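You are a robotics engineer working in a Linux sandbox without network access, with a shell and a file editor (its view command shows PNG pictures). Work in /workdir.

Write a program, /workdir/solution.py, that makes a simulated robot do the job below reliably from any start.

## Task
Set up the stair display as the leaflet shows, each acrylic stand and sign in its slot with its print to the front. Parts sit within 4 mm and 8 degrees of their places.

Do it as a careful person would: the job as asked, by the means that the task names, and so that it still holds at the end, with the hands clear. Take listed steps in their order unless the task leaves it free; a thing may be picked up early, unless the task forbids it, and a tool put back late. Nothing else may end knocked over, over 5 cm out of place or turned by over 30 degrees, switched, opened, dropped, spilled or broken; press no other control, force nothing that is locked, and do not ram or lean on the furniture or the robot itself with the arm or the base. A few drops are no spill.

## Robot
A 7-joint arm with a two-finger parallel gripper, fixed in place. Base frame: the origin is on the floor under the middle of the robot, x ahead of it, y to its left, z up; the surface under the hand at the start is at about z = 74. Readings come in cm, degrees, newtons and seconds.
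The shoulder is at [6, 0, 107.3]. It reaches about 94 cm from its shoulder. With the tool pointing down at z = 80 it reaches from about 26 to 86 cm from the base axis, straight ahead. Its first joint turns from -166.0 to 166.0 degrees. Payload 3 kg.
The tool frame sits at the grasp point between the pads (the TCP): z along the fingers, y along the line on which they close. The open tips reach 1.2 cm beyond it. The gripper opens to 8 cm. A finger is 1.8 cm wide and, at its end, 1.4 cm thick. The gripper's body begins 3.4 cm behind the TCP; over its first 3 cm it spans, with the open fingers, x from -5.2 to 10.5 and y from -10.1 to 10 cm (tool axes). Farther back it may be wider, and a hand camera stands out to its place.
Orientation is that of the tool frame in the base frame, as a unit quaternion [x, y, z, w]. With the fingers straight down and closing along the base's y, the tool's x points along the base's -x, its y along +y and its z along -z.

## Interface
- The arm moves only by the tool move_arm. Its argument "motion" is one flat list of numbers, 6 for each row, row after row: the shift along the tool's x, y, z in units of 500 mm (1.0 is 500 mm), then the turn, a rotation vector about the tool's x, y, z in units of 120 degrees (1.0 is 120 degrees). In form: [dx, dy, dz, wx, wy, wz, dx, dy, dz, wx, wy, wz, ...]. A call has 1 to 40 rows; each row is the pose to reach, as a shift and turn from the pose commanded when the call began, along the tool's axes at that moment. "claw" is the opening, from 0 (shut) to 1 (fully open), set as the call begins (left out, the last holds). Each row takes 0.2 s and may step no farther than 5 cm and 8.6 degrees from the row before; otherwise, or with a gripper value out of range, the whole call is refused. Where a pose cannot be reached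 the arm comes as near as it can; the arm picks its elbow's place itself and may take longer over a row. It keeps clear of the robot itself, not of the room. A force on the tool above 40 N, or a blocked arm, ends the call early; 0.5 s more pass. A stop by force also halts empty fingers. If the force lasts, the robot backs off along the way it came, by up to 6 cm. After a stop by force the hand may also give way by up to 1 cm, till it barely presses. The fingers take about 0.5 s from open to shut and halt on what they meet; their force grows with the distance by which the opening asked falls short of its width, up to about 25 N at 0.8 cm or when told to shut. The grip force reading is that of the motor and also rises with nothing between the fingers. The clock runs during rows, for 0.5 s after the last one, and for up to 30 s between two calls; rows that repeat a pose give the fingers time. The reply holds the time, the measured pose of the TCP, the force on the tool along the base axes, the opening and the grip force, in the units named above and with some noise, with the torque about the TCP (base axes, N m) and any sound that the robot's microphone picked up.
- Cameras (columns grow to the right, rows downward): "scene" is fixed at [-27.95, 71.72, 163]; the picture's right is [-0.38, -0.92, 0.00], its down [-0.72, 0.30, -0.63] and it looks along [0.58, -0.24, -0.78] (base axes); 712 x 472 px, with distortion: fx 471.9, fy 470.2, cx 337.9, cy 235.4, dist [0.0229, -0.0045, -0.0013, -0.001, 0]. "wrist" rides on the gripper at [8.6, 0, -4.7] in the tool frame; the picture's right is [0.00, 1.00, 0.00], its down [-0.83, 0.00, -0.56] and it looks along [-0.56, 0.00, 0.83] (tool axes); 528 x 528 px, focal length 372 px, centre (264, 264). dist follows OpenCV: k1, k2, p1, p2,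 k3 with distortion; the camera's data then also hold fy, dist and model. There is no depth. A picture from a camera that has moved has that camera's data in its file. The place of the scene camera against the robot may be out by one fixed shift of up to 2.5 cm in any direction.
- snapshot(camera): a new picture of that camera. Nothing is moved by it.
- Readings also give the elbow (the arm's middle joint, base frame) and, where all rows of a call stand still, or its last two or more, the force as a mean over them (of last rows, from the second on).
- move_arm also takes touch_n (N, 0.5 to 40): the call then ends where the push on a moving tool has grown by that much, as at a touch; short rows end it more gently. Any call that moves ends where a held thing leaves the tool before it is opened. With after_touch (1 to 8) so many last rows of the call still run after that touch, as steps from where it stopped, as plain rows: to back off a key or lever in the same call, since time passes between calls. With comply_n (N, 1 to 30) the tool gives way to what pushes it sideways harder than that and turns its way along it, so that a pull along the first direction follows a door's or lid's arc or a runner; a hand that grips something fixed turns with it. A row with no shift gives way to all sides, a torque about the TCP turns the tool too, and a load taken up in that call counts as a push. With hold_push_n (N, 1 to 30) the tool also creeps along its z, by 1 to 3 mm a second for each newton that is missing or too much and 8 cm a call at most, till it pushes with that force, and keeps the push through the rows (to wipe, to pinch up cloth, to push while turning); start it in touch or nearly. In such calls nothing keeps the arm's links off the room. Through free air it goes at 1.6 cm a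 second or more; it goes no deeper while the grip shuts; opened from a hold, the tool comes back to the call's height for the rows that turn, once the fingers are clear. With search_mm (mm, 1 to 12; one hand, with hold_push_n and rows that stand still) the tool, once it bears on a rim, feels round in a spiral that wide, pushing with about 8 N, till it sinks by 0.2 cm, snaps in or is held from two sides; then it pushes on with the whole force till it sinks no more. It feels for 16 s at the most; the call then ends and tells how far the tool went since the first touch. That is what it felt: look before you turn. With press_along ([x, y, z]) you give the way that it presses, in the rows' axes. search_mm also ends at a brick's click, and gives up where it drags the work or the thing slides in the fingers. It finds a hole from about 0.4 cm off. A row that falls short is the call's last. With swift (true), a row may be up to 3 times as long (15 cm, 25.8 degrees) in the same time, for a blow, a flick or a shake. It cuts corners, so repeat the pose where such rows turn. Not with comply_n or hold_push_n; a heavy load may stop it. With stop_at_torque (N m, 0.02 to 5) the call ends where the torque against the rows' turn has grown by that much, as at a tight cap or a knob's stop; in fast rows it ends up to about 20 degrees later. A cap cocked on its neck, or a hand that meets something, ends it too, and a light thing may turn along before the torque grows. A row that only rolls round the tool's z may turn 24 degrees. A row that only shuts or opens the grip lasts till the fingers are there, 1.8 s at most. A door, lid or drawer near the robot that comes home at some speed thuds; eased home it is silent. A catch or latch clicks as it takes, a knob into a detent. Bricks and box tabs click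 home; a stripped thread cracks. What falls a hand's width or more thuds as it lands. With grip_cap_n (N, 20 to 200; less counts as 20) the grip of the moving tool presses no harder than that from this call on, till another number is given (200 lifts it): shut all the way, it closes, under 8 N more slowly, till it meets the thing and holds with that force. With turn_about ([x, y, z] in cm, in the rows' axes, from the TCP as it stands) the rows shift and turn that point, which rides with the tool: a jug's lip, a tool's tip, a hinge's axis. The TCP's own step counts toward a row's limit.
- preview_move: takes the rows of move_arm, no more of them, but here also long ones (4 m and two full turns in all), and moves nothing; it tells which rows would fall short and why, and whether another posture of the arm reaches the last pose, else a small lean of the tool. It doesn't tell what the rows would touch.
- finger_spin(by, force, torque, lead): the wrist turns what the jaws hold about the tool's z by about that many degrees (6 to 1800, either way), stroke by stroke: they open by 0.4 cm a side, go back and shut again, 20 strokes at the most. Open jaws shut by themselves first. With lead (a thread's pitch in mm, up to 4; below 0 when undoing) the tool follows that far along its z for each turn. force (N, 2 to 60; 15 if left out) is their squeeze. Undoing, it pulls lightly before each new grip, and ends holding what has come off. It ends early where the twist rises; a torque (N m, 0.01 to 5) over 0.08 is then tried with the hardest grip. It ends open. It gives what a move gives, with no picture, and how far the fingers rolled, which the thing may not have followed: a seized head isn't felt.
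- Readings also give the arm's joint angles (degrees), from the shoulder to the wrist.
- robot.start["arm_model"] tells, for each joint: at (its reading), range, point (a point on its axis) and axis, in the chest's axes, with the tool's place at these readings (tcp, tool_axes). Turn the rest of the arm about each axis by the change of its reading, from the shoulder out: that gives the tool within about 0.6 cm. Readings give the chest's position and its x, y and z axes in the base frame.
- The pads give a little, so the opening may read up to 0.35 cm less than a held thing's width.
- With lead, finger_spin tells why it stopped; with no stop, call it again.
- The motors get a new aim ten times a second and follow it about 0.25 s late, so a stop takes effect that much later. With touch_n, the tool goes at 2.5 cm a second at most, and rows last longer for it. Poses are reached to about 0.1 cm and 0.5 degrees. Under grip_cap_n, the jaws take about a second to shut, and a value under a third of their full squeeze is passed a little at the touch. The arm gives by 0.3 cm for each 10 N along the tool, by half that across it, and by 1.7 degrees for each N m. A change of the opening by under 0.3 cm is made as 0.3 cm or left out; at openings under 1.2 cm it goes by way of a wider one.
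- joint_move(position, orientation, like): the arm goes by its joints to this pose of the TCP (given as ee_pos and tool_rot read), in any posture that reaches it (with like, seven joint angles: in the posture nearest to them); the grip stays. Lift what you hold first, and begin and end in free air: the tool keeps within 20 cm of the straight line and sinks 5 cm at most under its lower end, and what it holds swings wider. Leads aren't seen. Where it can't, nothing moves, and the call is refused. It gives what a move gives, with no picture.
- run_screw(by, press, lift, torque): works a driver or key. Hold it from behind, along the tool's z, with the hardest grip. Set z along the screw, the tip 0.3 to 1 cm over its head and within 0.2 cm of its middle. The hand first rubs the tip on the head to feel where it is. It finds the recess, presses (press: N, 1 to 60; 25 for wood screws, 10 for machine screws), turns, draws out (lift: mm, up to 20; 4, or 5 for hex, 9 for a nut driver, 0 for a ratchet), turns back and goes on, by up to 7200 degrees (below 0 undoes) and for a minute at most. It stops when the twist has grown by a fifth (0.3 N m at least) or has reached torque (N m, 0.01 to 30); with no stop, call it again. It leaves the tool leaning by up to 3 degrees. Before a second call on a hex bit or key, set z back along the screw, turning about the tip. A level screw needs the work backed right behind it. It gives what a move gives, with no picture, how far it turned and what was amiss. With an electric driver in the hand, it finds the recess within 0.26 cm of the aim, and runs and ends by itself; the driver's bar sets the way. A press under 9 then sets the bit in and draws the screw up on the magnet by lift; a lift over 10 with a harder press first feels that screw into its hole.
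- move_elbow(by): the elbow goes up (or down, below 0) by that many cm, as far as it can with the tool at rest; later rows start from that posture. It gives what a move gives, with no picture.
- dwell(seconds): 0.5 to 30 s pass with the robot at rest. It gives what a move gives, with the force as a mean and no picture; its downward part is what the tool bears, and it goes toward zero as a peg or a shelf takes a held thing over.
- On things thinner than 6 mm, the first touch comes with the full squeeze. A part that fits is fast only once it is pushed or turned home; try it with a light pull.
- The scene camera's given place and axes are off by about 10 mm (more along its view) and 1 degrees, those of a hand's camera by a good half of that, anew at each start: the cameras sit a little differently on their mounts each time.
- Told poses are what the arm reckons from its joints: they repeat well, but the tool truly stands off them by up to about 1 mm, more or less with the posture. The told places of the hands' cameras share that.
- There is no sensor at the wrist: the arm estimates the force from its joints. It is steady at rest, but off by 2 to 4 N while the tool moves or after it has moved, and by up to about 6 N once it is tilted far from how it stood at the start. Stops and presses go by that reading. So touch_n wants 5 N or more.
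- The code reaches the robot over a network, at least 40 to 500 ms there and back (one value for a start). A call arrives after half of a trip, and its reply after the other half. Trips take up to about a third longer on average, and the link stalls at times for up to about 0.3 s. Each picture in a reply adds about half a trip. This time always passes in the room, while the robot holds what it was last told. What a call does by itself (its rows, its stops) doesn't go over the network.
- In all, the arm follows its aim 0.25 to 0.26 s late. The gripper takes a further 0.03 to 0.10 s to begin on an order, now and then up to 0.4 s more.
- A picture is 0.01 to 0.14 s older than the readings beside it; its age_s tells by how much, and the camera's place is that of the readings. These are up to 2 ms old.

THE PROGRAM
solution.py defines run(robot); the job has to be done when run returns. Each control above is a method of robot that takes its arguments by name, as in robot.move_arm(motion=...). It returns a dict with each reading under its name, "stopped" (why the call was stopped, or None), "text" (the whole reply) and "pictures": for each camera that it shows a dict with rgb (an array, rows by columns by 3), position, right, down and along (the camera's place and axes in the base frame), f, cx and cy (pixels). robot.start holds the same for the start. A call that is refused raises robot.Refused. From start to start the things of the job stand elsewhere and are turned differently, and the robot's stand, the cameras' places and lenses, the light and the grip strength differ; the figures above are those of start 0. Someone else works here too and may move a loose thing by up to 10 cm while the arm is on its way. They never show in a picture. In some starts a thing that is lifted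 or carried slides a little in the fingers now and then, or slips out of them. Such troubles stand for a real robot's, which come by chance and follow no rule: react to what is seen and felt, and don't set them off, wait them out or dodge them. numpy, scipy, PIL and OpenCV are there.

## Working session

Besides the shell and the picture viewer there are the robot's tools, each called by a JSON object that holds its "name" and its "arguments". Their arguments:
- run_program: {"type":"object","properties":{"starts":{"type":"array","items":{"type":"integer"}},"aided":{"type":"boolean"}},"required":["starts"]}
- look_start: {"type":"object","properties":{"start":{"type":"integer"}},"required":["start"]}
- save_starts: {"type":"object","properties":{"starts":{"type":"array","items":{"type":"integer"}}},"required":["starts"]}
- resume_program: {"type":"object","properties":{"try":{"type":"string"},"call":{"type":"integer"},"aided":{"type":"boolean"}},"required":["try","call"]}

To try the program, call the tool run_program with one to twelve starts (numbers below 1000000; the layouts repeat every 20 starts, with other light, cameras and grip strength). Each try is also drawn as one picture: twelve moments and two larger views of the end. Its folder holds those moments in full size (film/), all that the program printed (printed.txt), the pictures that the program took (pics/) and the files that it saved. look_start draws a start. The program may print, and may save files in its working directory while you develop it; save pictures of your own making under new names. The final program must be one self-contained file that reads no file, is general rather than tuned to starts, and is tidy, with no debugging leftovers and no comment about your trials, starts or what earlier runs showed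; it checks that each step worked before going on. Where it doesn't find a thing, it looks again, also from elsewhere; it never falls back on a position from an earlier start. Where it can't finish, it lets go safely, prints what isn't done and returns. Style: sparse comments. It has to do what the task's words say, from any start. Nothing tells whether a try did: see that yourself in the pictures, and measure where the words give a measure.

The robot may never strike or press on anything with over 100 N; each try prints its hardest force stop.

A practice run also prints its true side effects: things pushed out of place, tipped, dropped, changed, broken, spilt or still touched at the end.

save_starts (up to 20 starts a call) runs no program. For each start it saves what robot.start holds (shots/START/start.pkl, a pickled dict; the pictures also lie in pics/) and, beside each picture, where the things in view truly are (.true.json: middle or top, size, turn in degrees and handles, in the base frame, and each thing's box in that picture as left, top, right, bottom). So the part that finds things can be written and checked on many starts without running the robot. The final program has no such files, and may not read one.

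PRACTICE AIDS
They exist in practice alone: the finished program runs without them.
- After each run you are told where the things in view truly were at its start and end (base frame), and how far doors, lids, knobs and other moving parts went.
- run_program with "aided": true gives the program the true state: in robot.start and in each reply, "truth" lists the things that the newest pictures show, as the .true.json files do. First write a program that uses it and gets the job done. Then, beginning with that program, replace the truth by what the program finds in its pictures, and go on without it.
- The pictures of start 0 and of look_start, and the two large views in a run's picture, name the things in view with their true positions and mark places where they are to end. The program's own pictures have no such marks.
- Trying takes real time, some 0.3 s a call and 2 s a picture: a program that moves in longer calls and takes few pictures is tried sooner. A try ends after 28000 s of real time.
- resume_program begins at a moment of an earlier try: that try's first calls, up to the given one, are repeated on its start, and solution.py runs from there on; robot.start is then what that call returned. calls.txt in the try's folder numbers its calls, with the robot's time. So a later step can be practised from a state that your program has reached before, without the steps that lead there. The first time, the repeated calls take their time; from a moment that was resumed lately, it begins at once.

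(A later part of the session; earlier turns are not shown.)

```bash
cd /workdir; cat dev/src/20_vision*
```

```text
# ---------------------------------------------------------------- vision

# Colours as log(red / green), log(blue / green), their spread, and the least brightness.
PAINTS = {
    "wood": (.20, -.29, .09, 45), "table": (-.19, .17, .12, 25), "teal": (-.23, -.08, .08, 60),
    "pink": (.16, .01, .08, 65), "white": (.01, -.06, .09, 85), "navy": (-.05, .50, .20, 10),
    "black": (.0, -.05, .20, 5), "bear": (.40, -.43, .08, 35), "star": (1.25, -.19, .3, 50),
    "cat": (.56, -1.08, .22, 60), "fish": (.33, .44, .14, 45), "frog": (-.43, -.58, .16, 40),
    "cloud": (-.45, .30, .09, 50), "bird": (.20, -1.17, .22, 60), "rabbit": (.50, .08, .12, 60),
    "price": (.05, -.08, .12, 60),
}

Fit = namedtuple("Fit", "move quality count first matches")


class View:
    """One picture with the camera's pose and the hand as it stood."""

    def __init__(self, picture, mount=np.eye(4), balance=np.ones(3)):
        self.told = pose(picture["position"], np.array([picture[k] for k in ("right", "down", "along")]).T)
        self.told[:3, :3] = Rotation.from_matrix(self.told[:3, :3]).as_matrix()
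        self.camera = self.told @ mount
        self.rgb = picture["rgb"].astype(np.float32) * np.float32(balance)
        self.f, self.centre = picture["f"], np.array([picture["cx"], picture["cy"]]) - .5
        self.tool, self.hand = None, []

    @property
    def eye(self):
        return self.camera[:3, 3]

    def local(self, points):
        return (points - self.eye) @ self.camera[:3, :3]

    def project(self, points):
        c = self.local(points)
        return self.f * c[..., :2] / np.maximum(c[..., 2:], .1) + self.centre

    def rays(self, pixels):
        return np.c_[(pixels - self.centre) / self.f, np.ones(len(pixels))] @ self.camera[:3, :3].T

    def within(self, pixels, margin=0):
        return ((pixels >= margin) & (pixels <= np.array(self.rgb.shape[1::-1]) - 1 - margin)).all(-1)

    def colours(self, pixels):
        pixels = np.float32(pixels)
        return cv2.remap(self.rgb, pixels[..., 0], pixels[..., 1], cv2.INTER_LINEAR, borderMode=cv2.BORDER_REPLICATE)

    def depth(self, body, rays):
        """How far along the view each ray meets a body."""
        way = body.middle - self.eye
        near = np.linalg.norm(np.cross(unit(rays), way), axis=1) < body.shape.radius
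        found = np.full(len(rays), np.inf)
        if near.any():
            found[near] = body.shape.entry(apply(inv(body.T), self.eye), rays[near] @ body.T[:3, :3])
        return found


def likeness(rgb, paints):
    """From 0 to 1, how well colours match any of the paints."""
    log = np.log(rgb + 6)
    u, v, light = log[..., 0] - log[..., 1], log[..., 2] - log[..., 1], rgb.max(-1)
    return np.max([np.clip(3 * light / least - 2, 0, 1) / (1 + (((u - a) ** 2 + (v - b) ** 2) / (1.5 * s) ** 2) ** 2)
                   for a, b, s, least in (PAINTS[p] for p in paints)], axis=0)


def visible_edges(view, body, others):
    """Points on a body's outline and slot rims that a view shows, with their outward normals in the picture."""
    eye = apply(inv(body.T), view.eye)
    edges, rims = body.shape.edges, body.shape.rims
    sight = eye - edges[:, 0]
    edges = edges[(sight * edges[:, 2]).sum(1) * (sight * edges[:, 3]).sum(1) < 0]
    rims = rims[unit(eye - rims[:, 0])[:, 2] > .35]
    is_rim = np.arange(len(edges) + len(rims)) >= len(edges)
    outward = np.vstack([edges[:, 2] + edges[:, 3], rims[:, 3]]) @ body.T[:3, :3].T
    edges = np.concatenate([edges, rims])
    points = apply(body.T, edges[:, 0])
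    pixels, depth = view.project(points), view.local(points)[:, 2]
    way = view.project(points + .01 * edges[:, 1] @ body.T[:3, :3].T) - pixels
    normals = unit(way[:, ::-1] * (1, -1))
    normals *= np.sign(((view.project(points + .01 * outward) - pixels) * normals).sum(1, keepdims=True))
    keep = view.within(pixels, 5) & (depth > 3) & (np.linalg.norm(way, axis=1) * depth > .003 * view.f)
    points, pixels, normals, depth, is_rim = (a[keep] for a in (points, pixels, normals, depth, is_rim))
    outer, inner = view.rays(pixels + 3 * normals), view.rays(pixels - 3 * normals)
    keep = is_rim | np.isinf(view.depth(body, outer))
    for other in (*others, *view.hand):
        out, in_ = view.depth(other, np.vstack([outer, inner])).reshape(2, -1)
        keep &= np.minimum(out, in_ + .3) > depth - .05
        if other.paints[0] == body.paints[0]:
            keep &= is_rim | np.isinf(out)
    return points[keep], normals[keep], is_rim[keep]


def edge_scores(view, paints, points, normals, is_rim, reach):
    """Along each normal, in half pixels: how much each place looks like the body's edge, and its exact offset."""
    offsets = np.arange(-reach - 3, reach + 3.1, .5)
    pixels = view.project(points)[:, None] + offsets[:, None] * normals[:, None]
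    across = normals[:, None, ::-1] * (1, -1)
    rgb = sum(view.colours(pixels + k * across) for k in (-1, 0, 1)) / 3
    change = np.linalg.norm(gaussian_filter1d(rgb, 1.2, axis=1, order=1), axis=2)
    like, light = likeness(rgb, paints), rgb.sum(2)
    before, here, after = change[:, 5:-7], change[:, 6:-6], change[:, 7:-5]
    inside, outside = np.maximum(like[:, 2:-10], like[:, :-12]), np.minimum(like[:, 10:-2], like[:, 12:])
    darker = np.clip(6 * (1 - light[:, 9:-3] / (light[:, 3:-9] + 1)), 0, 1)
    score = (here > before) * (here >= after) * here ** 2 / (here ** 2 + 9) * (.15 + .85 * inside)
    score *= np.where(is_rim[:, None], darker, 1 - .65 * outside) * view.within(pixels[:, 6:-6], 1)
    exact = offsets[6:-6] + .25 * (after - before) / np.maximum(2 * here - before - after, 1e-6)
    return score, exact


def rates(view, points, normals, frame):
    """Pixels that each edge moves along its normal for small shifts and turns in a frame."""
    c = view.local(points)
    pull = (np.c_[normals, -(normals * c[:, :2]).sum(1) / c[:, 2]] * view.f / c[:, 2:]) @ view.camera[:3, :3].T
    return np.c_[pull @ frame[:3, :3], np.cross(points - frame[:3, 3], pull) @ frame[:3, :3]]


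def best_step(score, J, sigma, now):
    """Random search for the step that lays most edges on edges of the picture."""
    random = np.random.default_rng(0)
    pick = random.permutation(len(J))[:300]
    score, J, rows = score[pick], J[pick], np.arange(len(pick))
    best, width = np.zeros((1, 6)), 1.0
    spread = 2 * np.sqrt(((J * sigma) ** 2).sum(1).mean())
    for count in (1500, 600, 500, 400):
        blur = max(1.5, spread * width / 5)
        table = gaussian_filter1d(maximum_filter1d(score, 2 * int(blur) + 1, axis=1), blur / 1.5, axis=1)
        table = np.pad(table, ((0, 0), (1, 1)))
        steps = best[random.integers(len(best), size=count)] + random.normal(size=(count, 6)) * sigma * width
        steps = np.vstack([best, steps])
        index = np.clip((2 * steps @ J.T + table.shape[1] / 2).astype(int), 0, table.shape[1] - 1)
        value = table[rows, index].mean(1) - .004 * (((steps + now) / sigma) ** 2).sum(1)
        best, width = steps[np.argsort(-value)[:8]], width * .4
    return best[0]


def fit(bodies, views, others, frame, sigma):
    """The rigid move, likely within sigma (cm, degrees, in a frame), that lays bodies on their pictures."""
    sigma = np.maximum(np.r_[sigma[:3], np.radians(sigma[3:])], 1e-4)
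    now, move = np.zeros(6), np.eye(4)
    for stage in ("search", "search", "settle", "settle"):
        moved = [b.at(move @ b.T) for b in bodies]
        centre = move @ frame
        found = [(v, b, *visible_edges(v, b, [*others, *(m for m in moved if m is not b)]))
                 for v in views for b in moved]
        found = [f for f in found if len(f[2])]
        if sum(len(f[2]) for f in found) < 6:
            return Fit(np.eye(4), 0.0, 0, 0.0, [])
        J = np.vstack([rates(v, p, n, centre) for v, _, p, n, _ in found])
        width = sigma * (.4 if now.any() else 1)
        reach = int(np.clip(2.5 * np.sqrt(((J * width) ** 2).sum(1).max()), 4, 60)) if stage == "search" else 4
        score, exact = map(np.vstack, zip(*[edge_scores(v, b.paints, p, n, r, reach) for v, b, p, n, r in found]))
        # Edges of a rare direction count for more.
        share = np.concatenate([(n @ n.T > .9).sum(1) ** -.5 for _, _, _, n, _ in found])
        share /= share.mean()
        step = best_step(score * share[:, None], J, width, now * width / sigma) if stage == "search" else np.zeros(6)
        # Each picture may also be shifted a little, and its blur may make things look fatter.
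        J = np.c_[J, np.vstack([np.kron([v is u for u in views], np.c_[n, np.ones(len(n))]) for v, _, _, n, _ in found])]
        prior = np.r_[sigma, (.8, .8, .4) * len(views)] ** -2
        rows, step, before = np.arange(len(J)), np.pad(step, (0, 3 * len(views))), np.pad(now, (0, 3 * len(views)))
        for tolerance in (1.5, 1.0, .7):
            fitness = score / (1 + ((exact - (J @ step)[:, None]) / tolerance) ** 2) ** 2
            column = fitness.argmax(1)
            weight, offset = share * fitness[rows, column], exact[rows, column]
            offset = np.where(weight > 0, offset, 0)
            A = J.T * weight * min(1.5, 150 * len(views) / len(J))
            step = np.linalg.solve(A @ J + np.diag(prior), A @ offset - before * prior)
        now = now + step[:6]
        move = frame @ pose(now[:3], rot(now[3:])) @ inv(frame)
    quality = score[rows, column] * np.exp(-((offset - J @ step) / 1.3) ** 2)
    cuts = np.cumsum([len(f[2]) for f in found])[:-1]
    matches = [(v, p, n, (v.project(p) * n).sum(1) + o, q, centre)
               for (v, _, p, n, _), o, q in zip(found, np.split(offset, cuts), np.split(quality, cuts))]
    first = np.concatenate([np.full(len(f[2]), f[1] is moved[0]) for f in found])
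    return Fit(move, (share * quality).mean(), len(J), quality[first].sum() / max(first.sum(), 20), matches)


def least_move(bodies, views, others, frame, sigmas):
    """The fit within the narrowest of the sigmas, unless a wider one is clearly better."""
    best = fit(bodies, views, others, frame, sigmas[0])
    for sigma in sigmas[1:]:
        if best.quality < .88:
            found = fit(bodies, views, others, frame, sigma)
            best = found if found.quality > best.quality + .07 else best
    return best


def calibrate(base, views, mount, doubt):
    """The camera's true place on its mount and the base's pose, from views of the base and the fingertips."""
    of_base, of_tips = [], []
    for v in views:
        v.camera = v.told @ mount
        found = fit([base], [v], [], base.T, doubt * np.array([.8, .8, .8, 1, 1, 1.5]))
        of_base += found.matches if found.quality > .45 else []
        bare = copy.copy(v)
        bare.hand = []
        tips = Body("tips", TIPS, ("black", "white"), v.tool)
        found = fit([tips], [bare], [], v.tool, doubt * np.array([.4, .4, .4, .7, .7, .7]))
        of_tips += [(v, *m[1:]) for m in found.matches if found.quality > .55]
    start = level(base.T, TABLE + 2.2)

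    def residuals(x):
        T = start @ pose(x[6:9], rot(x[9] * Z))
        out = [x[:3] / .7, x[3:6] / .012, x[6:] / (5, 5, .08, 1)]
        for v in views:
            v.camera = v.told @ pose(x[:3], rot(x[3:6]))
        for matches, weight in ((of_base, .2), (of_tips, .3)):
            for v, points, normals, offsets, quality, frame in matches:
                points = apply((T if matches is of_base else v.tool) @ inv(frame), points)
                out.append(((v.project(points) * normals).sum(1) - offsets) * quality * weight)
        return np.concatenate(out)

    x = np.r_[mount[:3, 3], rotvec(mount), np.zeros(4)]
    for scale in (1, .2):
        x = least_squares(residuals, x, loss="soft_l1", f_scale=scale, x_scale="jac").x
    residuals(x)
    return pose(x[:3], rot(x[3:6])), start @ pose(x[6:9], rot(x[9] * Z))


def face_colours(body, view, others, points):
    """Colours at those points of a body that a view shows."""
    points = apply(body.T, points)
    pixels, depth = view.project(points), view.local(points)[:, 2]
    rays = view.rays(pixels)
    seen = view.within(pixels, 2) & (depth > 2)
    for other in (*others, *view.hand):
        seen &= view.depth(other, rays) > depth - .1
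    return view.colours(pixels[None])[0][seen]


def printed_share(body, views, others, side):
    """The share of one face that is not of the part's own colour; None if that face is not seen."""
    low, high = body.shape.low, body.shape.high
    x, y = np.meshgrid(np.linspace(.55 * low[0], .55 * high[0], 14), np.linspace(1.5, .8 * high[1], 12))
    points = np.c_[x.ravel(), y.ravel(), np.full(x.size, side * high[2])]
    colours = [face_colours(body, v, others, points) for v in views
               if side * unit(v.eye - body.middle) @ body.T[:3, 2] > .3]
    if sum(map(len, colours)) < 40:
        return None
    return np.mean(likeness(np.vstack(colours), body.paints[:1]) < .2)


class Evidence:
    """Where a view shows a lost part's colours that no known thing accounts for."""

    def __init__(self, view, paints, others):
        self.view = view
        size = view.rgb.shape[0] // 3
        rays = view.rays(np.mgrid[:size, :size].reshape(2, -1).T[:, ::-1] * 3 + 1.0)
        self.depth, alike = np.full(len(rays), 999.0), np.zeros(len(rays), bool)
        for body in (*others, *view.hand):
            depth = view.depth(body, rays)
            alike = np.where(depth < self.depth, body in view.hand or body.paints[0] == paints[0], alike)
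            self.depth = np.minimum(self.depth, depth)
        self.depth = self.depth.reshape(size, size)
        like = likeness(cv2.resize(view.rgb, (size, size), interpolation=cv2.INTER_AREA), paints)
        self.value = np.where(maximum_filter(alike.reshape(size, size), 3), np.minimum(like - .45, 0), like - .45)

    def at(self, points, value=None):
        c = self.view.local(points)
        pixels = self.view.f * c[..., :2] / np.maximum(c[..., 2:], .1) + self.view.centre
        u, v = np.moveaxis(np.clip(pixels / 3, 0, len(self.depth) - 1).astype(int), -1, 0)
        seen = self.view.within(pixels) & (c[..., 2] < self.depth[v, u] + .6)
        return (self.value if value is None else value)[v, u] * seen


def seeds(evidence, centre, reach):
    """Places in space where the views agree that something unaccounted for is."""
    grid = np.mgrid[-reach:reach:.6, -reach:reach:.6, .3:15:.6].reshape(3, -1).T + (*centre[:2], TABLE)
    votes = np.array([e.at(grid, cv2.GaussianBlur(np.maximum(e.value, 0), (0, 0), 3)) for e in evidence])
    votes = np.sqrt(votes).sum(0) - .5 * np.sqrt(votes).max(0)
    found = []
    while len(found) < 3 and votes.max() > .25:
        found.append(grid[votes.argmax()])
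        votes[np.linalg.norm(grid - found[-1], axis=1) < 5] = 0
    return found


def silhouette_search(shape, evidence, places, levels):
    """Poses in which a shape covers most evidence, by a random search from flat and from leaning poses."""
    random = np.random.default_rng(1)
    points, normals = shape.skin[:, 0] - shape.middle, shape.skin[:, 1]

    def value(p, R):
        world, facing = points @ R.transpose(0, 2, 1) + p[:, None], normals @ R.transpose(0, 2, 1)
        total = sum((e.at(world) * np.maximum(facing @ unit(e.view.eye - p)[..., None], 0)[..., 0]).mean(1)
                    for e in evidence)
        return total - .1 * np.maximum(TABLE - .1 - world[..., 2].min(1), 0)

    n = 4000
    R = Rotation.random(n, random).as_matrix()
    R[::2] = Rotation.from_euler("yz", np.c_[np.pi * random.integers(2, size=n), 7 * random.random(n)][::2]).as_matrix()
    p = np.array(places)[random.integers(len(places), size=n)]
    p -= np.einsum("nij,nj->ni", R, .6 * points[random.integers(len(points), size=n)])
    p[::2, 2] = levels[abs(p[::2, 2:] + random.normal(size=(n // 2, 1)) - levels).argmin(1)] + np.ptp(shape.corners[:, 2]) / 2
    best = value(p, R)
    for keep, width in [(120, 1), (120, .8), (60, .7), (60, .5), (40, .5), (40, .35), (30, .3), (30, .2), (30, .15), (30, .1)]:
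        order = np.argsort(-best)[:keep]
        p, R, best = p[order], R[order], best[order]
        spin = random.normal(size=(keep * 25, 3)) * width * (1.2 / shape.radius + .1)
        step = random.normal(size=(keep * 25, 3)) * width * .8
        spin[::2, :2] = step[::2, 2] = 0
        q, Q = np.repeat(p, 25, 0) + step, Rotation.from_rotvec(spin).as_matrix() @ np.repeat(R, 25, 0)
        tried = value(q, Q).reshape(keep, 25)
        pick, better = tried.argmax(1) + 25 * np.arange(keep), tried.max(1) > best
        p[better], R[better], best[better] = q[pick][better], Q[pick][better], tried.max(1)[better]
    found = []
    for i in np.argsort(-best):
        T = pose(p[i], R[i])
        if best[i] > max(.03, .6 * best.max()) and all(d > 1 or w > 15 for d, w in (apart(T, F) for F, _ in found)):
            found.append((T, best[i]))
    return [(T @ shift(*-shape.middle), score) for T, score in found[:8]]


class Chart:
    """The pictures laid flat on a level plane, two cells to the centimetre."""

    def __init__(self, views, z, low, high):
        self.low, self.z = np.asarray(low, float), z
        grid = np.stack(np.meshgrid(*[np.arange(a, b, .5) for a, b in zip(low, high)], [z], indexing="ij"), -1)[:, :, 0]
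        self.layers = []
        for view in views:
            pixels = view.project(grid)
            seen = view.within(pixels, 2) & (view.local(grid)[..., 2] > 5)
            rays = view.rays(pixels[seen])
            seen[seen] = np.all([np.isinf(view.depth(b, rays)) for b in view.hand] + [np.ones(len(rays))], axis=0)
            self.layers.append((view.colours(pixels), seen))
        self.count = sum(seen for _, seen in self.layers)

    def of(self, *paints):
        total = sum(likeness(rgb, paints) * seen for rgb, seen in self.layers)
        return np.float32(total / np.maximum(self.count, 1))

    def without(self, *paints):
        return np.float32(self.count > 0) - self.of(*paints)

    def free_of(self, bodies):
        free = np.ones(self.count.shape, np.float32)
        for body in bodies:
            outline = cv2.convexHull(np.int32(2 * (body.corners[:, :2] - self.low))[:, ::-1].copy())
            cv2.fillConvexPoly(free, outline, 0)
        return free

    def match(self, tests, count, spacing, turns=180):
        """Best poses for a pattern: each test is a map with boxes, and holes in them, where it should be high."""
        u = np.stack(np.mgrid[-26:26.1:.5, -26:26.1:.5], -1)
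        best, angle = np.zeros((2, *self.count.shape))
        for a in range(0, turns, 4):
            v = u @ rot(np.radians(a) * Z)[:2, :2]
            value = 1.0
            for image, *boxes in tests:
                inside = [(abs(v - (x, y)) <= (w / 2, h / 2)).all(-1) for w, h, x, y in boxes]
                kernel = np.float32(inside[0] & ~inside[-1] if len(inside) > 1 else inside[0])
                value = value * cv2.filter2D(image, -1, kernel / kernel.sum(), borderType=cv2.BORDER_CONSTANT)
            angle[value > best] = a
            best = np.maximum(best, value)
        peaks = np.argwhere((best == maximum_filter(best, int(4 * spacing) + 1)) & (best > .25))
        peaks = sorted(map(tuple, peaks), key=lambda c: -best[c])[:count]
        return [shift(*(self.low + .5 * np.array(c)), self.z) @ turn(Z, angle[c]) for c in peaks]

    def blocks(self, shape, inside, outside, count):
        w, d = (shape.high - shape.low)[:2]
        return self.match([(inside, (w, d, 0, 0)), (outside, (w + 2.6, d + 2.6, 0, 0), (w + .6, d + .6, 0, 0))],
                          count, min(3, d / 3))
```

```bash
cd /workdir; cat dev/src/30_arm* dev/src/40_grasp* dev/src/50_world*
```

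```text
# ---------------------------------------------------------------- arm

SHOULDER = np.array([6.0, 0.0, 107.3])
DOWN = turn(Y, 180)


def posture(tools):
    """Elbow-up posture for tool poses: shoulder-wrist distance, joints 6 and 7, wrist and elbow."""
    x, y, z = tools[:, :3, 0], tools[:, :3, 1], tools[:, :3, 2]
    flange = tools[:, :3, 3] - 20.7 * z - SHOULDER
    forearm = unit(flange * (1, 1, 0))
    side = np.cross(Z, forearm)
    for _ in range(4):
        out = unit(forearm - z * (forearm * z).sum(1, keepdims=True))
        out *= np.where((np.cross(out, z) * side).sum(1, keepdims=True) < -.8, -1, 1)
        wrist = flange - 8.8 * out
        span = np.linalg.norm(wrist, axis=1)
        level = unit(wrist * (1, 1, 0))
        rise = np.arcsin(wrist[:, 2] / span)
        bend = np.arccos(np.clip((span ** 2 + 39.28 ** 2 - 32.66 ** 2) / (2 * 39.28 * span), -1, 1))
        pitch = (rise - bend - .212)[:, None]
        forearm = level * np.cos(pitch) + Z * np.sin(pitch)
    q6 = np.degrees(np.arctan2((forearm * out).sum(1), (forearm * z).sum(1)))
    q7 = (np.degrees(np.arctan2((out * y).sum(1), -(out * x).sum(1))) + 225) % 360 - 225
    return span, q6, q7, wrist + SHOULDER, forearm


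def strain(tools):
    """How awkward tool poses are for the arm; inf where they are out of reach."""
    span, q6, q7 = posture(tools)[:3]
    spare = np.minimum(q7 + 209, 119 - q7)
    cost = (np.clip(span - 67, 0, None) / 4) ** 2 + (np.clip(25 - spare, 0, None) / 20) ** 2
    cost += (np.clip(30 - q6, 0, None) / 25) ** 2
    return np.where((span < 71.2) & (span > 27) & (spare > 4) & (q6 > 3) & (q6 < 165), cost, np.inf)


def to_polar(T, q7=None):
    """Bearing, radius, height, lean (two angles) and twist of a tool pose."""
    d = T[:3, 3] - SHOULDER
    bearing = np.arctan2(d[1], d[0])
    R = rot(-bearing * Z) @ T[:3, :3] @ DOWN[:3, :3]
    lean = unit(np.cross(Z, R[:, 2])) * np.arccos(np.clip(R[2, 2], -1, 1))
    R = rot(-lean) @ R
    near = -np.radians(posture(T[None])[2][0] if q7 is None else q7)
    twist = (np.arctan2(R[1, 0], R[0, 0]) - near + np.pi) % (2 * np.pi) - np.pi + near
    return np.array([bearing, np.hypot(d[0], d[1]), T[2, 3], lean[0], lean[1], twist])


def from_polar(c):
    R = rot(c[0] * Z)
    return pose(R @ (c[1], 0, 0) + (SHOULDER[0], SHOULDER[1], c[2]),
                R @ rot((c[3], c[4], 0)) @ rot(c[5] * Z) @ DOWN[:3, :3])


def swing(A, B, q7=None):
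    """Closely spaced poses from A to B, round the robot and within the range of its last joint."""
    a, b = to_polar(A, q7), to_polar(B)
    d = abs(b - a)
    n = int(max(d[0] * max(a[1], b[1]) + d[1], d[2], 20 * np.linalg.norm(d[3:]))) + 2
    return [from_polar(a + (b - a) * t) for t in np.linspace(0, 1, n)]


def paced(path, step, sink, angle=7.0):
    """Rows along a path, at most step (sink when going down) and angle apart, easing in and out."""
    cost = [0.0]
    for A, B in zip(path, path[1:]):
        d, w = apart(A, B)
        cost.append(cost[-1] + max(d / step, (A[2, 3] - B[2, 3]) / sink, w / angle, 1e-6))
    n = int(np.ceil(cost[-1] + 1))
    pace = np.ones(n)
    pace[[0, -1]] = .5
    at = np.interp(np.cumsum(pace) / pace.sum() * cost[-1], cost, range(len(path)))
    return [blend(path[i], path[i + 1], t - i) for t in at for i in [min(int(t), len(path) - 2)]]


class Arm:
    def __init__(self, robot):
        self.robot = robot
        self.read(robot.start)
        self.aim = self.tool.copy()

    def read(self, reply):
        self.tool = pose(reply["ee_pos"], Rotation.from_quat(reply["tool_rot"]).as_matrix())
        self.gap = reply["finger_gap"]
        self.force = np.array(reply["contact_force"], float)
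        self.joints = np.array(reply["joint angles"], float)
        self.stopped = reply.get("stopped")

    def rows(self, poses):
        rows, last = [], np.zeros(3)
        for D in inv(self.aim) @ np.array(poses):
            short = np.degrees(rotvec(D))
            last = min((short, short - 360 * unit(short)), key=lambda r: np.linalg.norm(r - last))
            rows += [*D[:3, 3] / 50, *last / 120]
        return [float(v) for v in rows]

    def run(self, poses, gap=None, **options):
        """Goes through the poses; True if the last one was reached."""
        if gap is not None:
            options["claw"] = float(np.clip(gap / 8, 0, 1))
        for i in range(0, len(poses), 40):
            chunk = poses[i:i + 40]
            self.read(self.robot.move_arm(motion=self.rows(chunk), **options))
            d, w = apart(chunk[-1], self.tool)
            if self.stopped or d > .8 or w > 3:
                self.aim = self.tool.copy()
                return False
            # The commanded pose is never told; the readings scatter round it.
            self.aim = blend(chunk[-1], self.tool, .3 if d < .2 and w < .8 else .9)
        return True

    def grip(self, gap):
        self.run([self.aim] * 3, gap)
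        return self.gap

    def can_follow(self, poses):
        picks = np.unique(np.linspace(0, len(poses) - 1, 30).round().astype(int))
        try:
            reply = self.robot.preview_move(motion=self.rows([poses[i] for i in picks]))
        except self.robot.Refused:
            return True
        return "fall short" not in reply["text"]


# ---------------------------------------------------------------- the hand and its grips

def finger_boxes(gap):
    g = gap / 2
    return [(-.9, .9, g, g + 1.45, -.7, 1.2), (-1, 1, g, g + 2, -1.6, -.7), (-1.05, 1.05, g, g + 2.6, -3.4, -1.6)]


def hand_boxes(gap):
    """The hand's half with y above zero: fingers, palm, motor, camera, its stalk and the wrist."""
    y = max(9.3, 6.1 + gap / 2)
    return np.array(finger_boxes(gap) + [
        (-1.8, 1.8, -y, y, -4.8, -3.35), (-2.3, 2.3, -y, y, -12, -4.8), (-4.2, 0, -1.8, 1.8, -9, -3.65),
        (-5.3, 0, -1.8, 1.8, -9, -4.35), (6.7, 10.6, -1.8, 1.8, -7.4, -3.35), (0, 9, -1.2, 1.2, -11, -5.5),
        (-5, 5, -5, 5, -30, -10)]).reshape(-1, 3, 2)


def hand_points(gap):
    points = np.vstack([np.stack(np.meshgrid(*[np.linspace(a, b, int((b - a) / 2.5) + 2) for a, b in box]), -1)
                        .reshape(-1, 3) for box in hand_boxes(gap)])
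    return np.vstack([points, points * (1, -1, 1)])


FINGER = Shape([box_corners(b) for b in finger_boxes(0)], step=1.0)


def forearm_balls(tools):
    wrist, way = posture(tools)[3:]
    return np.stack([wrist - way * d for d in (0, 9, 18)], 1)


def clearance(tools, gaps, points, support=TABLE):
    """Room between hand poses and points, up to 1 cm. Fingertips may come down to the support's height."""
    room = np.ones(len(tools))
    for i, (T, gap, balls) in enumerate(zip(tools, gaps, forearm_balls(tools))):
        boxes = hand_boxes(gap)
        middle, half = boxes.mean(2), (boxes[..., 1] - boxes[..., 0]) / 2
        lowest = T[2, 3] + middle @ (T[2, 0], -abs(T[2, 1]), T[2, 2]) - half @ abs(T[2, :3])
        if lowest[0] < TABLE - .1:
            room[i] = 0
            continue
        room[i] = min(1, lowest[1:].min() - TABLE, balls[:, 2].min() - 7 - TABLE)
        near = points[points[:, 2] > min(lowest.min(), balls[:, 2].min() - 7) - 1]
        if len(near) and room[i] > 0:
            if balls[:, 2].min() - 8 < near[:, 2].max():
                room[i] = min(room[i], np.sqrt(((near[::4, None] - balls) ** 2).sum(2).min()) - 7)
            p = (near - T[:3, 3]) @ T[:3, :3]
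            p[:, 1] = abs(p[:, 1])
            keep = (p[:, 2] < 2.2) & (p[:, 1] < 11) & (p[:, 0] > -6.3) & (p[:, 0] < 11.6)
            d = np.linalg.norm(np.maximum(abs(p[keep, None] - middle) - half, 0), axis=2)
            d[near[keep, 2] < support + .12, 0] = 1
            room[i] = min(room[i], d.min(initial=1))
    return room


Grip = namedtuple("Grip", "tool width cost flat")


def pinch(tcp, way, across, width, cost, flat=False):
    return [Grip(pose(tcp, np.array([np.cross(y, way), y, way]).T), width, cost, flat) for y in (across, -across)]


def face_grips(shape, centre, angles, overlaps, cost=0.0):
    """Grips on the two faces, coming in over the outline toward a point of it."""
    grips = []
    for angle in angles:
        way = rot(np.radians(angle) * Z) @ -Y
        rim = centre + way * (shape.entry(centre - 30 * way, way[None])[0] - 30)
        for overlap in overlaps:
            grips += pinch(rim + way * (overlap - 1.2), way, Z, shape.high[2] - shape.low[2],
                           cost + (max(2.2 - overlap, 0) / .8) ** 2 + (angle / 60) ** 2 * (abs(angle) < 60))
    return grips


def edge_grips(site, width, tilts, depths, cost):
    """Grips across an upright part's width, with the site that far behind the fingertips."""
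    ways = [rot(np.radians(tilt) * X) @ -Y for tilt in tilts]
    return [g for way in ways for depth in depths
            for g in pinch(site + way * (depth - 1.2), way, X, width, cost + (max(1.3 - depth, 0) / .7) ** 2)]


def flat_grips(shape, site, across, width, tilts, cost, sides=(1, -1), lift=.07):
    """Grips across a part that lies on a face, with the fingertips just off what it lies on."""
    pad = np.mgrid[-.88:.89:.11, -.6:1.21:.1].reshape(2, -1).T
    half, along = (shape.high[2] - shape.low[2]) / 2, np.cross(across, Z)
    grips = []
    for side, tilt in itertools.product(sides, tilts):
        way = rot(np.radians(tilt) * across) @ (-side * Z)
        points = pad @ np.array([np.cross(across, way), way])
        height = side * points[:, 2] - (side * points[:, 2]).min() + lift
        touching = points[height < 2 * half].mean(0)
        rise = lift - half - (side * points[:, 2]).min()
        grips += pinch(site - along * (touching @ along) + side * rise * Z, way, across, width, cost, True)
    return grips


def both(*angles):
    return sorted({a * s for a in angles for s in (1, -1)})


def stand_grips(shape):
    right, left = (shape.corners[shape.corners[:, 0] * s > (shape.corners[:, 0] * s).max() - .03] for s in (1, -1))
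    shorter = min((right, left), key=lambda side: np.ptp(side[:, 1]))
    site = np.array([shape.middle[0], shorter[:, 1].mean(), 0])
    width = shape.high[0] - shape.low[0]
    depths = (.6, .95, 1.3)
    if np.ptp(shorter[:, 1]) > 2:
        site[1], depths = shorter[:, 1].max(), (1.1, 1.4, 1.8, 2.3)
    grips = face_grips(shape, 3.6 * Y, both(0, 15, 30, 45, 75), (1.0, 1.25, 1.5, 1.8, 2.2, 2.7))
    grips += edge_grips(site, width, both(0, 8, 15, 24, 35, 45), depths, 1.0)
    site[1] = min(site[1], 4.35)
    return grips + flat_grips(shape, site, X, width, both(0, 15, 25, 35, 40, 45, 50), 1.5)


LYING = both(0, 15, 25, 35, 42, 48)
GRIPS = {shape: stand_grips(shape) for shape in STANDS.values()}
GRIPS[PANEL] = (face_grips(PANEL, np.array([5.2, 8, 0]), both(0, 15, 30, 45), (2.4, 3.2, 3.9))
                + face_grips(PANEL, np.array([0, 4, 0]), (0, 15, 30, 45), (1.8, 2.6), .3)
                + edge_grips(np.array([5.2, 10.2, 0]), 5.2, both(0, 10, 20, 27, 34, 41, 48), (1.6, 2.0, 2.4), .7)
                + flat_grips(PANEL, np.array([5.2, 8.7, 0]), X, 5.2, LYING, 1.5)
                + flat_grips(PANEL, np.array([0, 3.8, 0]), Y, 7.6, both(0, 20), 2.5)
                + flat_grips(PANEL, np.array([-5.2, 2.0, 0]), Y, 4.0, both(0, 20), 3.0))
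GRIPS[SHELF] = [g for x in (0, -3.2, 3.2, -7, 7) for g in flat_grips(
    SHELF, np.array([x, 0, -.5]), Y, 4.4, both(0, 12, 25, 38), (x / 4) ** 2, lift=.14)]
GRIPS[SHELF] += [g for s in (1, -1) for tilt in both(0, 25) for way in [rot(np.radians(tilt) * Z) @ (s * Y)]
                 for g in pinch(np.array([3.2, -1.4 * s, -.5]), way, Z, 1.0, 2.0)]
GRIPS[PLATE] = (face_grips(PLATE, 2 * Y, both(0, 15, 180), (.9, 1.05, 1.2, 1.4, 1.7, 2.2))
                + [g for x in (-1, 1) for g in face_grips(PLATE, np.array([3.2 * x, 2.2, 0]),
                                                          [-x * a for a in (0, 35, 45, 55, 90)], (1.2, 1.7, 2.4), 1)]
                + [g for x in (-3.8, 0, 3.8) for g in flat_grips(PLATE, np.array([x, 2, 0]), Y, 4.0, LYING, 1.5)])


# ---------------------------------------------------------------- what stands where, and what to do next

class Seat(namedtuple("Seat", "slot proper host local depth")):
    """A place for a part: in a slot of that depth, or lying on the table."""

    @property
    def T(self):
        return self.local if self.host is None else self.host.T @ self.local


Step = namedtuple("Step", "cost part grip seat release")


class World:
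    def __init__(self):
        self.base = Body("base", BASE, ("wood",))
        self.tray = Body("tray", TRAY, ("wood",))
        self.rack = Body("rack", RACK, ("wood",))
        self.leaflet = Body("leaflet", LEAFLET, ("white",))
        self.panels = [Body("side panel", PANEL, ("pink",)) for _ in range(2)]
        self.shelves = [Body("shelf", SHELF, ("teal",)) for _ in range(3)]
        self.stands = [Body(name, shape, ("white", name)) for name, shape in STANDS.items()]
        self.plate = Body("name plate", PLATE, ("navy",))
        self.parts = [*self.panels, *self.shelves, *self.stands, self.plate]
        self.bodies = [self.base, self.tray, self.rack, self.leaflet, *self.parts]
        self.bare = np.zeros((0, 2))

    def known(self, *without):
        return [b for b in self.bodies if b.T is not None and b not in without]

    def group(self, body):
        """A body and all that rides on it."""
        return [body] + [r for b in self.known() if b.host is body for r in self.group(b)]

    def move(self, body, move):
        for b in self.group(body):
            b.T = move @ b.T

    def holder(self, slot):
        return next((p for p in self.parts if p.seat and p.seat.slot == slot), None)

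    def points(self, *without):
        return np.vstack([np.zeros((0, 3))] + [apply(b.T, b.shape.points) for b in self.known(*without)])

    def seats(self, part):
        """The slots that are free for a part, in every way that it goes in."""
        def ways(slot, host, T, depth, final=False):
            return [Seat(slot, final and not a, host, T @ turn(Z, a) @ UPRIGHT, depth) for a in (0, 180)]

        seats = []
        if part.shape is PANEL:
            for s in (-1, 1):
                seats += ways(("groove", s), self.base, shift(10.8 * s, 1.2, -1.4) @ turn(Z, 90), 1.4, True)
                seats += ways(("rack", s), self.rack, shift(0, 3 * s, -1.2), 1.2)
        elif part.shape is SHELF:
            seats = [Seat(("step", k), True, self.base, shift(0, 1 + y, h - .4) @ turn(Z, a), 1.0)
                     for k, (y, h) in enumerate(STEPS) for a in (0, 180)]
        elif part.shape is PLATE:
            seats = ways("front", self.base, shift(0, -8.5, -1.4), 1.4, True)
            seats += ways("tray", self.tray, shift(0, 11.75, -1), 1.0)
            seats += [s._replace(proper=False, local=s.local @ shift(0, 5, 0) @ turn(Z, a) @ shift(0, -2, 0))
                      for s in seats for a in (90, -90)]
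        else:
            for k, (x, y) in enumerate(TRAY_SLOTS):
                seats += ways(("tray", k), self.tray, shift(x, y, -1), 1.0)
            for k, j in itertools.product(range(3), range(3)):
                shelf = self.holder(("step", k))
                if shelf:
                    way = round(shelf.T[:3, 0] @ self.base.T[:3, 0])
                    T = turn(Z, 90 - 90 * way) @ shift(6.4 * (j - 1), 0, -1)
                    seats += ways(("shelf", k, j), shelf, T, 1.0, ROWS[k][j] == part.name)
        return [s for s in seats if s.host.T is not None and self.holder(s.slot) in (None, part)]

    def table_seats(self, part):
        """Ways to lay a part on the freest spots of the table."""
        points = self.points(part)[::5, :2]
        room = cKDTree(points).query(self.bare)[0]
        radius = np.linalg.norm(self.bare - SHOULDER[:2], axis=1)
        value = np.minimum(room, 16) - .15 * abs(radius - 56) - .05 * np.linalg.norm(self.bare - part.middle[:2], axis=1)
        value[room < min(part.shape.radius + 2, 11)] = -np.inf
        seats = []
        while len(seats) < 48 and len(value) and np.isfinite(value.max()):
            spot = self.bare[value.argmax()]
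            value[np.linalg.norm(self.bare - spot, axis=1) < 14] = -np.inf
            for a, flip in itertools.product(range(0, 360, 45), (0, 180)):
                T = shift(*spot, TABLE + np.ptp(part.shape.corners[:, 2]) / 2) @ turn(Z, a) @ turn(Y, flip)
                T = T @ shift(*-part.shape.middle)
                if part.shape.distance(apply(inv(T), np.c_[points, np.full(len(points), TABLE + .2)])).min() > 1.5:
                    seats.append(Seat(None, False, None, T, 0.0))
        return seats

    def costs(self, part, T, points, wanted, limit=np.inf):
        """For each of a part's grips, the cost of having the hand on it at pose T."""
        grips = GRIPS[part.shape]
        tools = T @ np.array([g.tool for g in grips])
        tilt = np.degrees(np.arccos(np.clip(-tools[:, 2, 2], -1, 1)))
        cost = strain(tools) + (tilt / 45) ** 2 + 3 * np.clip(-tools[:, 2, 0] - .1, 0, 1) ** 2
        cost[(tilt > 62) | ~wanted | (cost > limit)] = np.inf
        check = np.flatnonzero(np.isfinite(cost))
        if len(check):
            points = points[np.linalg.norm(points[:, :2] - apply(T, part.shape.middle)[:2], axis=1) < 42]
            room = clearance(tools[check], [max(1.3, grips[i].width + .55) for i in check], points,
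                             apply(T, part.shape.corners)[:, 2].min())
            cost[check] += np.where(room > .1, (np.clip(.6 - room, 0, 1) / .28) ** 2, np.inf)
        return cost

    def releases(self, part, seat):
        """Poses, relative to the seat, in which a part may be let go to drop the rest of the way."""
        found = [(0.0, np.eye(4))]
        if seat.proper and part.shape not in (PANEL, SHELF):
            found.append((.8, shift(0, seat.depth - .6, 0)))
            found += [(1.5 + (lean / 7) ** 2, shift(0, seat.depth, 0) @ turn(X, lean) @ shift(0, -.5, 0))
                      for lean in ((0, 4, 7, 10) if part.shape is PLATE else (4,))]
        return found

    def steps(self, part, seats):
        """Ways to take a part straight to one of the seats, the best first."""
        grips, points = GRIPS[part.shape], self.points(part)
        start = np.array([g.cost for g in grips]) + part.doubts
        start = start + self.costs(part, part.T, points, np.isfinite(start))
        steps = []
        for seat in seats:
            for extra, release in self.releases(part, seat):
                cost = start + extra + self.costs(part, seat.T @ release, points, np.isfinite(start))
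                steps += [Step(cost[i], part, i, seat, release) for i in np.flatnonzero(np.isfinite(cost))]
        return sorted(steps, key=lambda s: s.cost)

    def detours(self, part, goals):
        """First steps of the ways to a goal on which the part is put down and gripped anew, the best first."""
        grips, points = GRIPS[part.shape], self.points(part)
        own = np.array([g.cost for g in grips]) + HOP
        every = np.ones(len(grips), bool)
        start = own + part.doubts + self.costs(part, part.T, points, every)
        if not np.isfinite(start).any():
            return []
        seats = [s for s in self.seats(part) if not s.proper and part.shape is not SHELF] + self.table_seats(part)
        seats = [s for s in seats if max(apart(s.T, part.T)) > 1]
        if not seats:
            return []
        table = np.array([self.costs(part, s.T, points, every) for s in seats])
        finish = np.min([extra + self.costs(part, s.T @ release, points, every)
                         for s in goals for extra, release in self.releases(part, s)], axis=0)
        for _ in range(4):
            left = (table + own + finish).min(1)
            finish = np.minimum(finish, (table + left[:, None]).min(0))
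        cost = start + table + left[:, None]
        order = [np.unravel_index(i, cost.shape) for i in np.argsort(cost, axis=None)[:200]]
        return [Step(cost[k, i], part, i, seats[k], np.eye(4)) for k, i in order if np.isfinite(cost[k, i])]


HOP = 5.0
```

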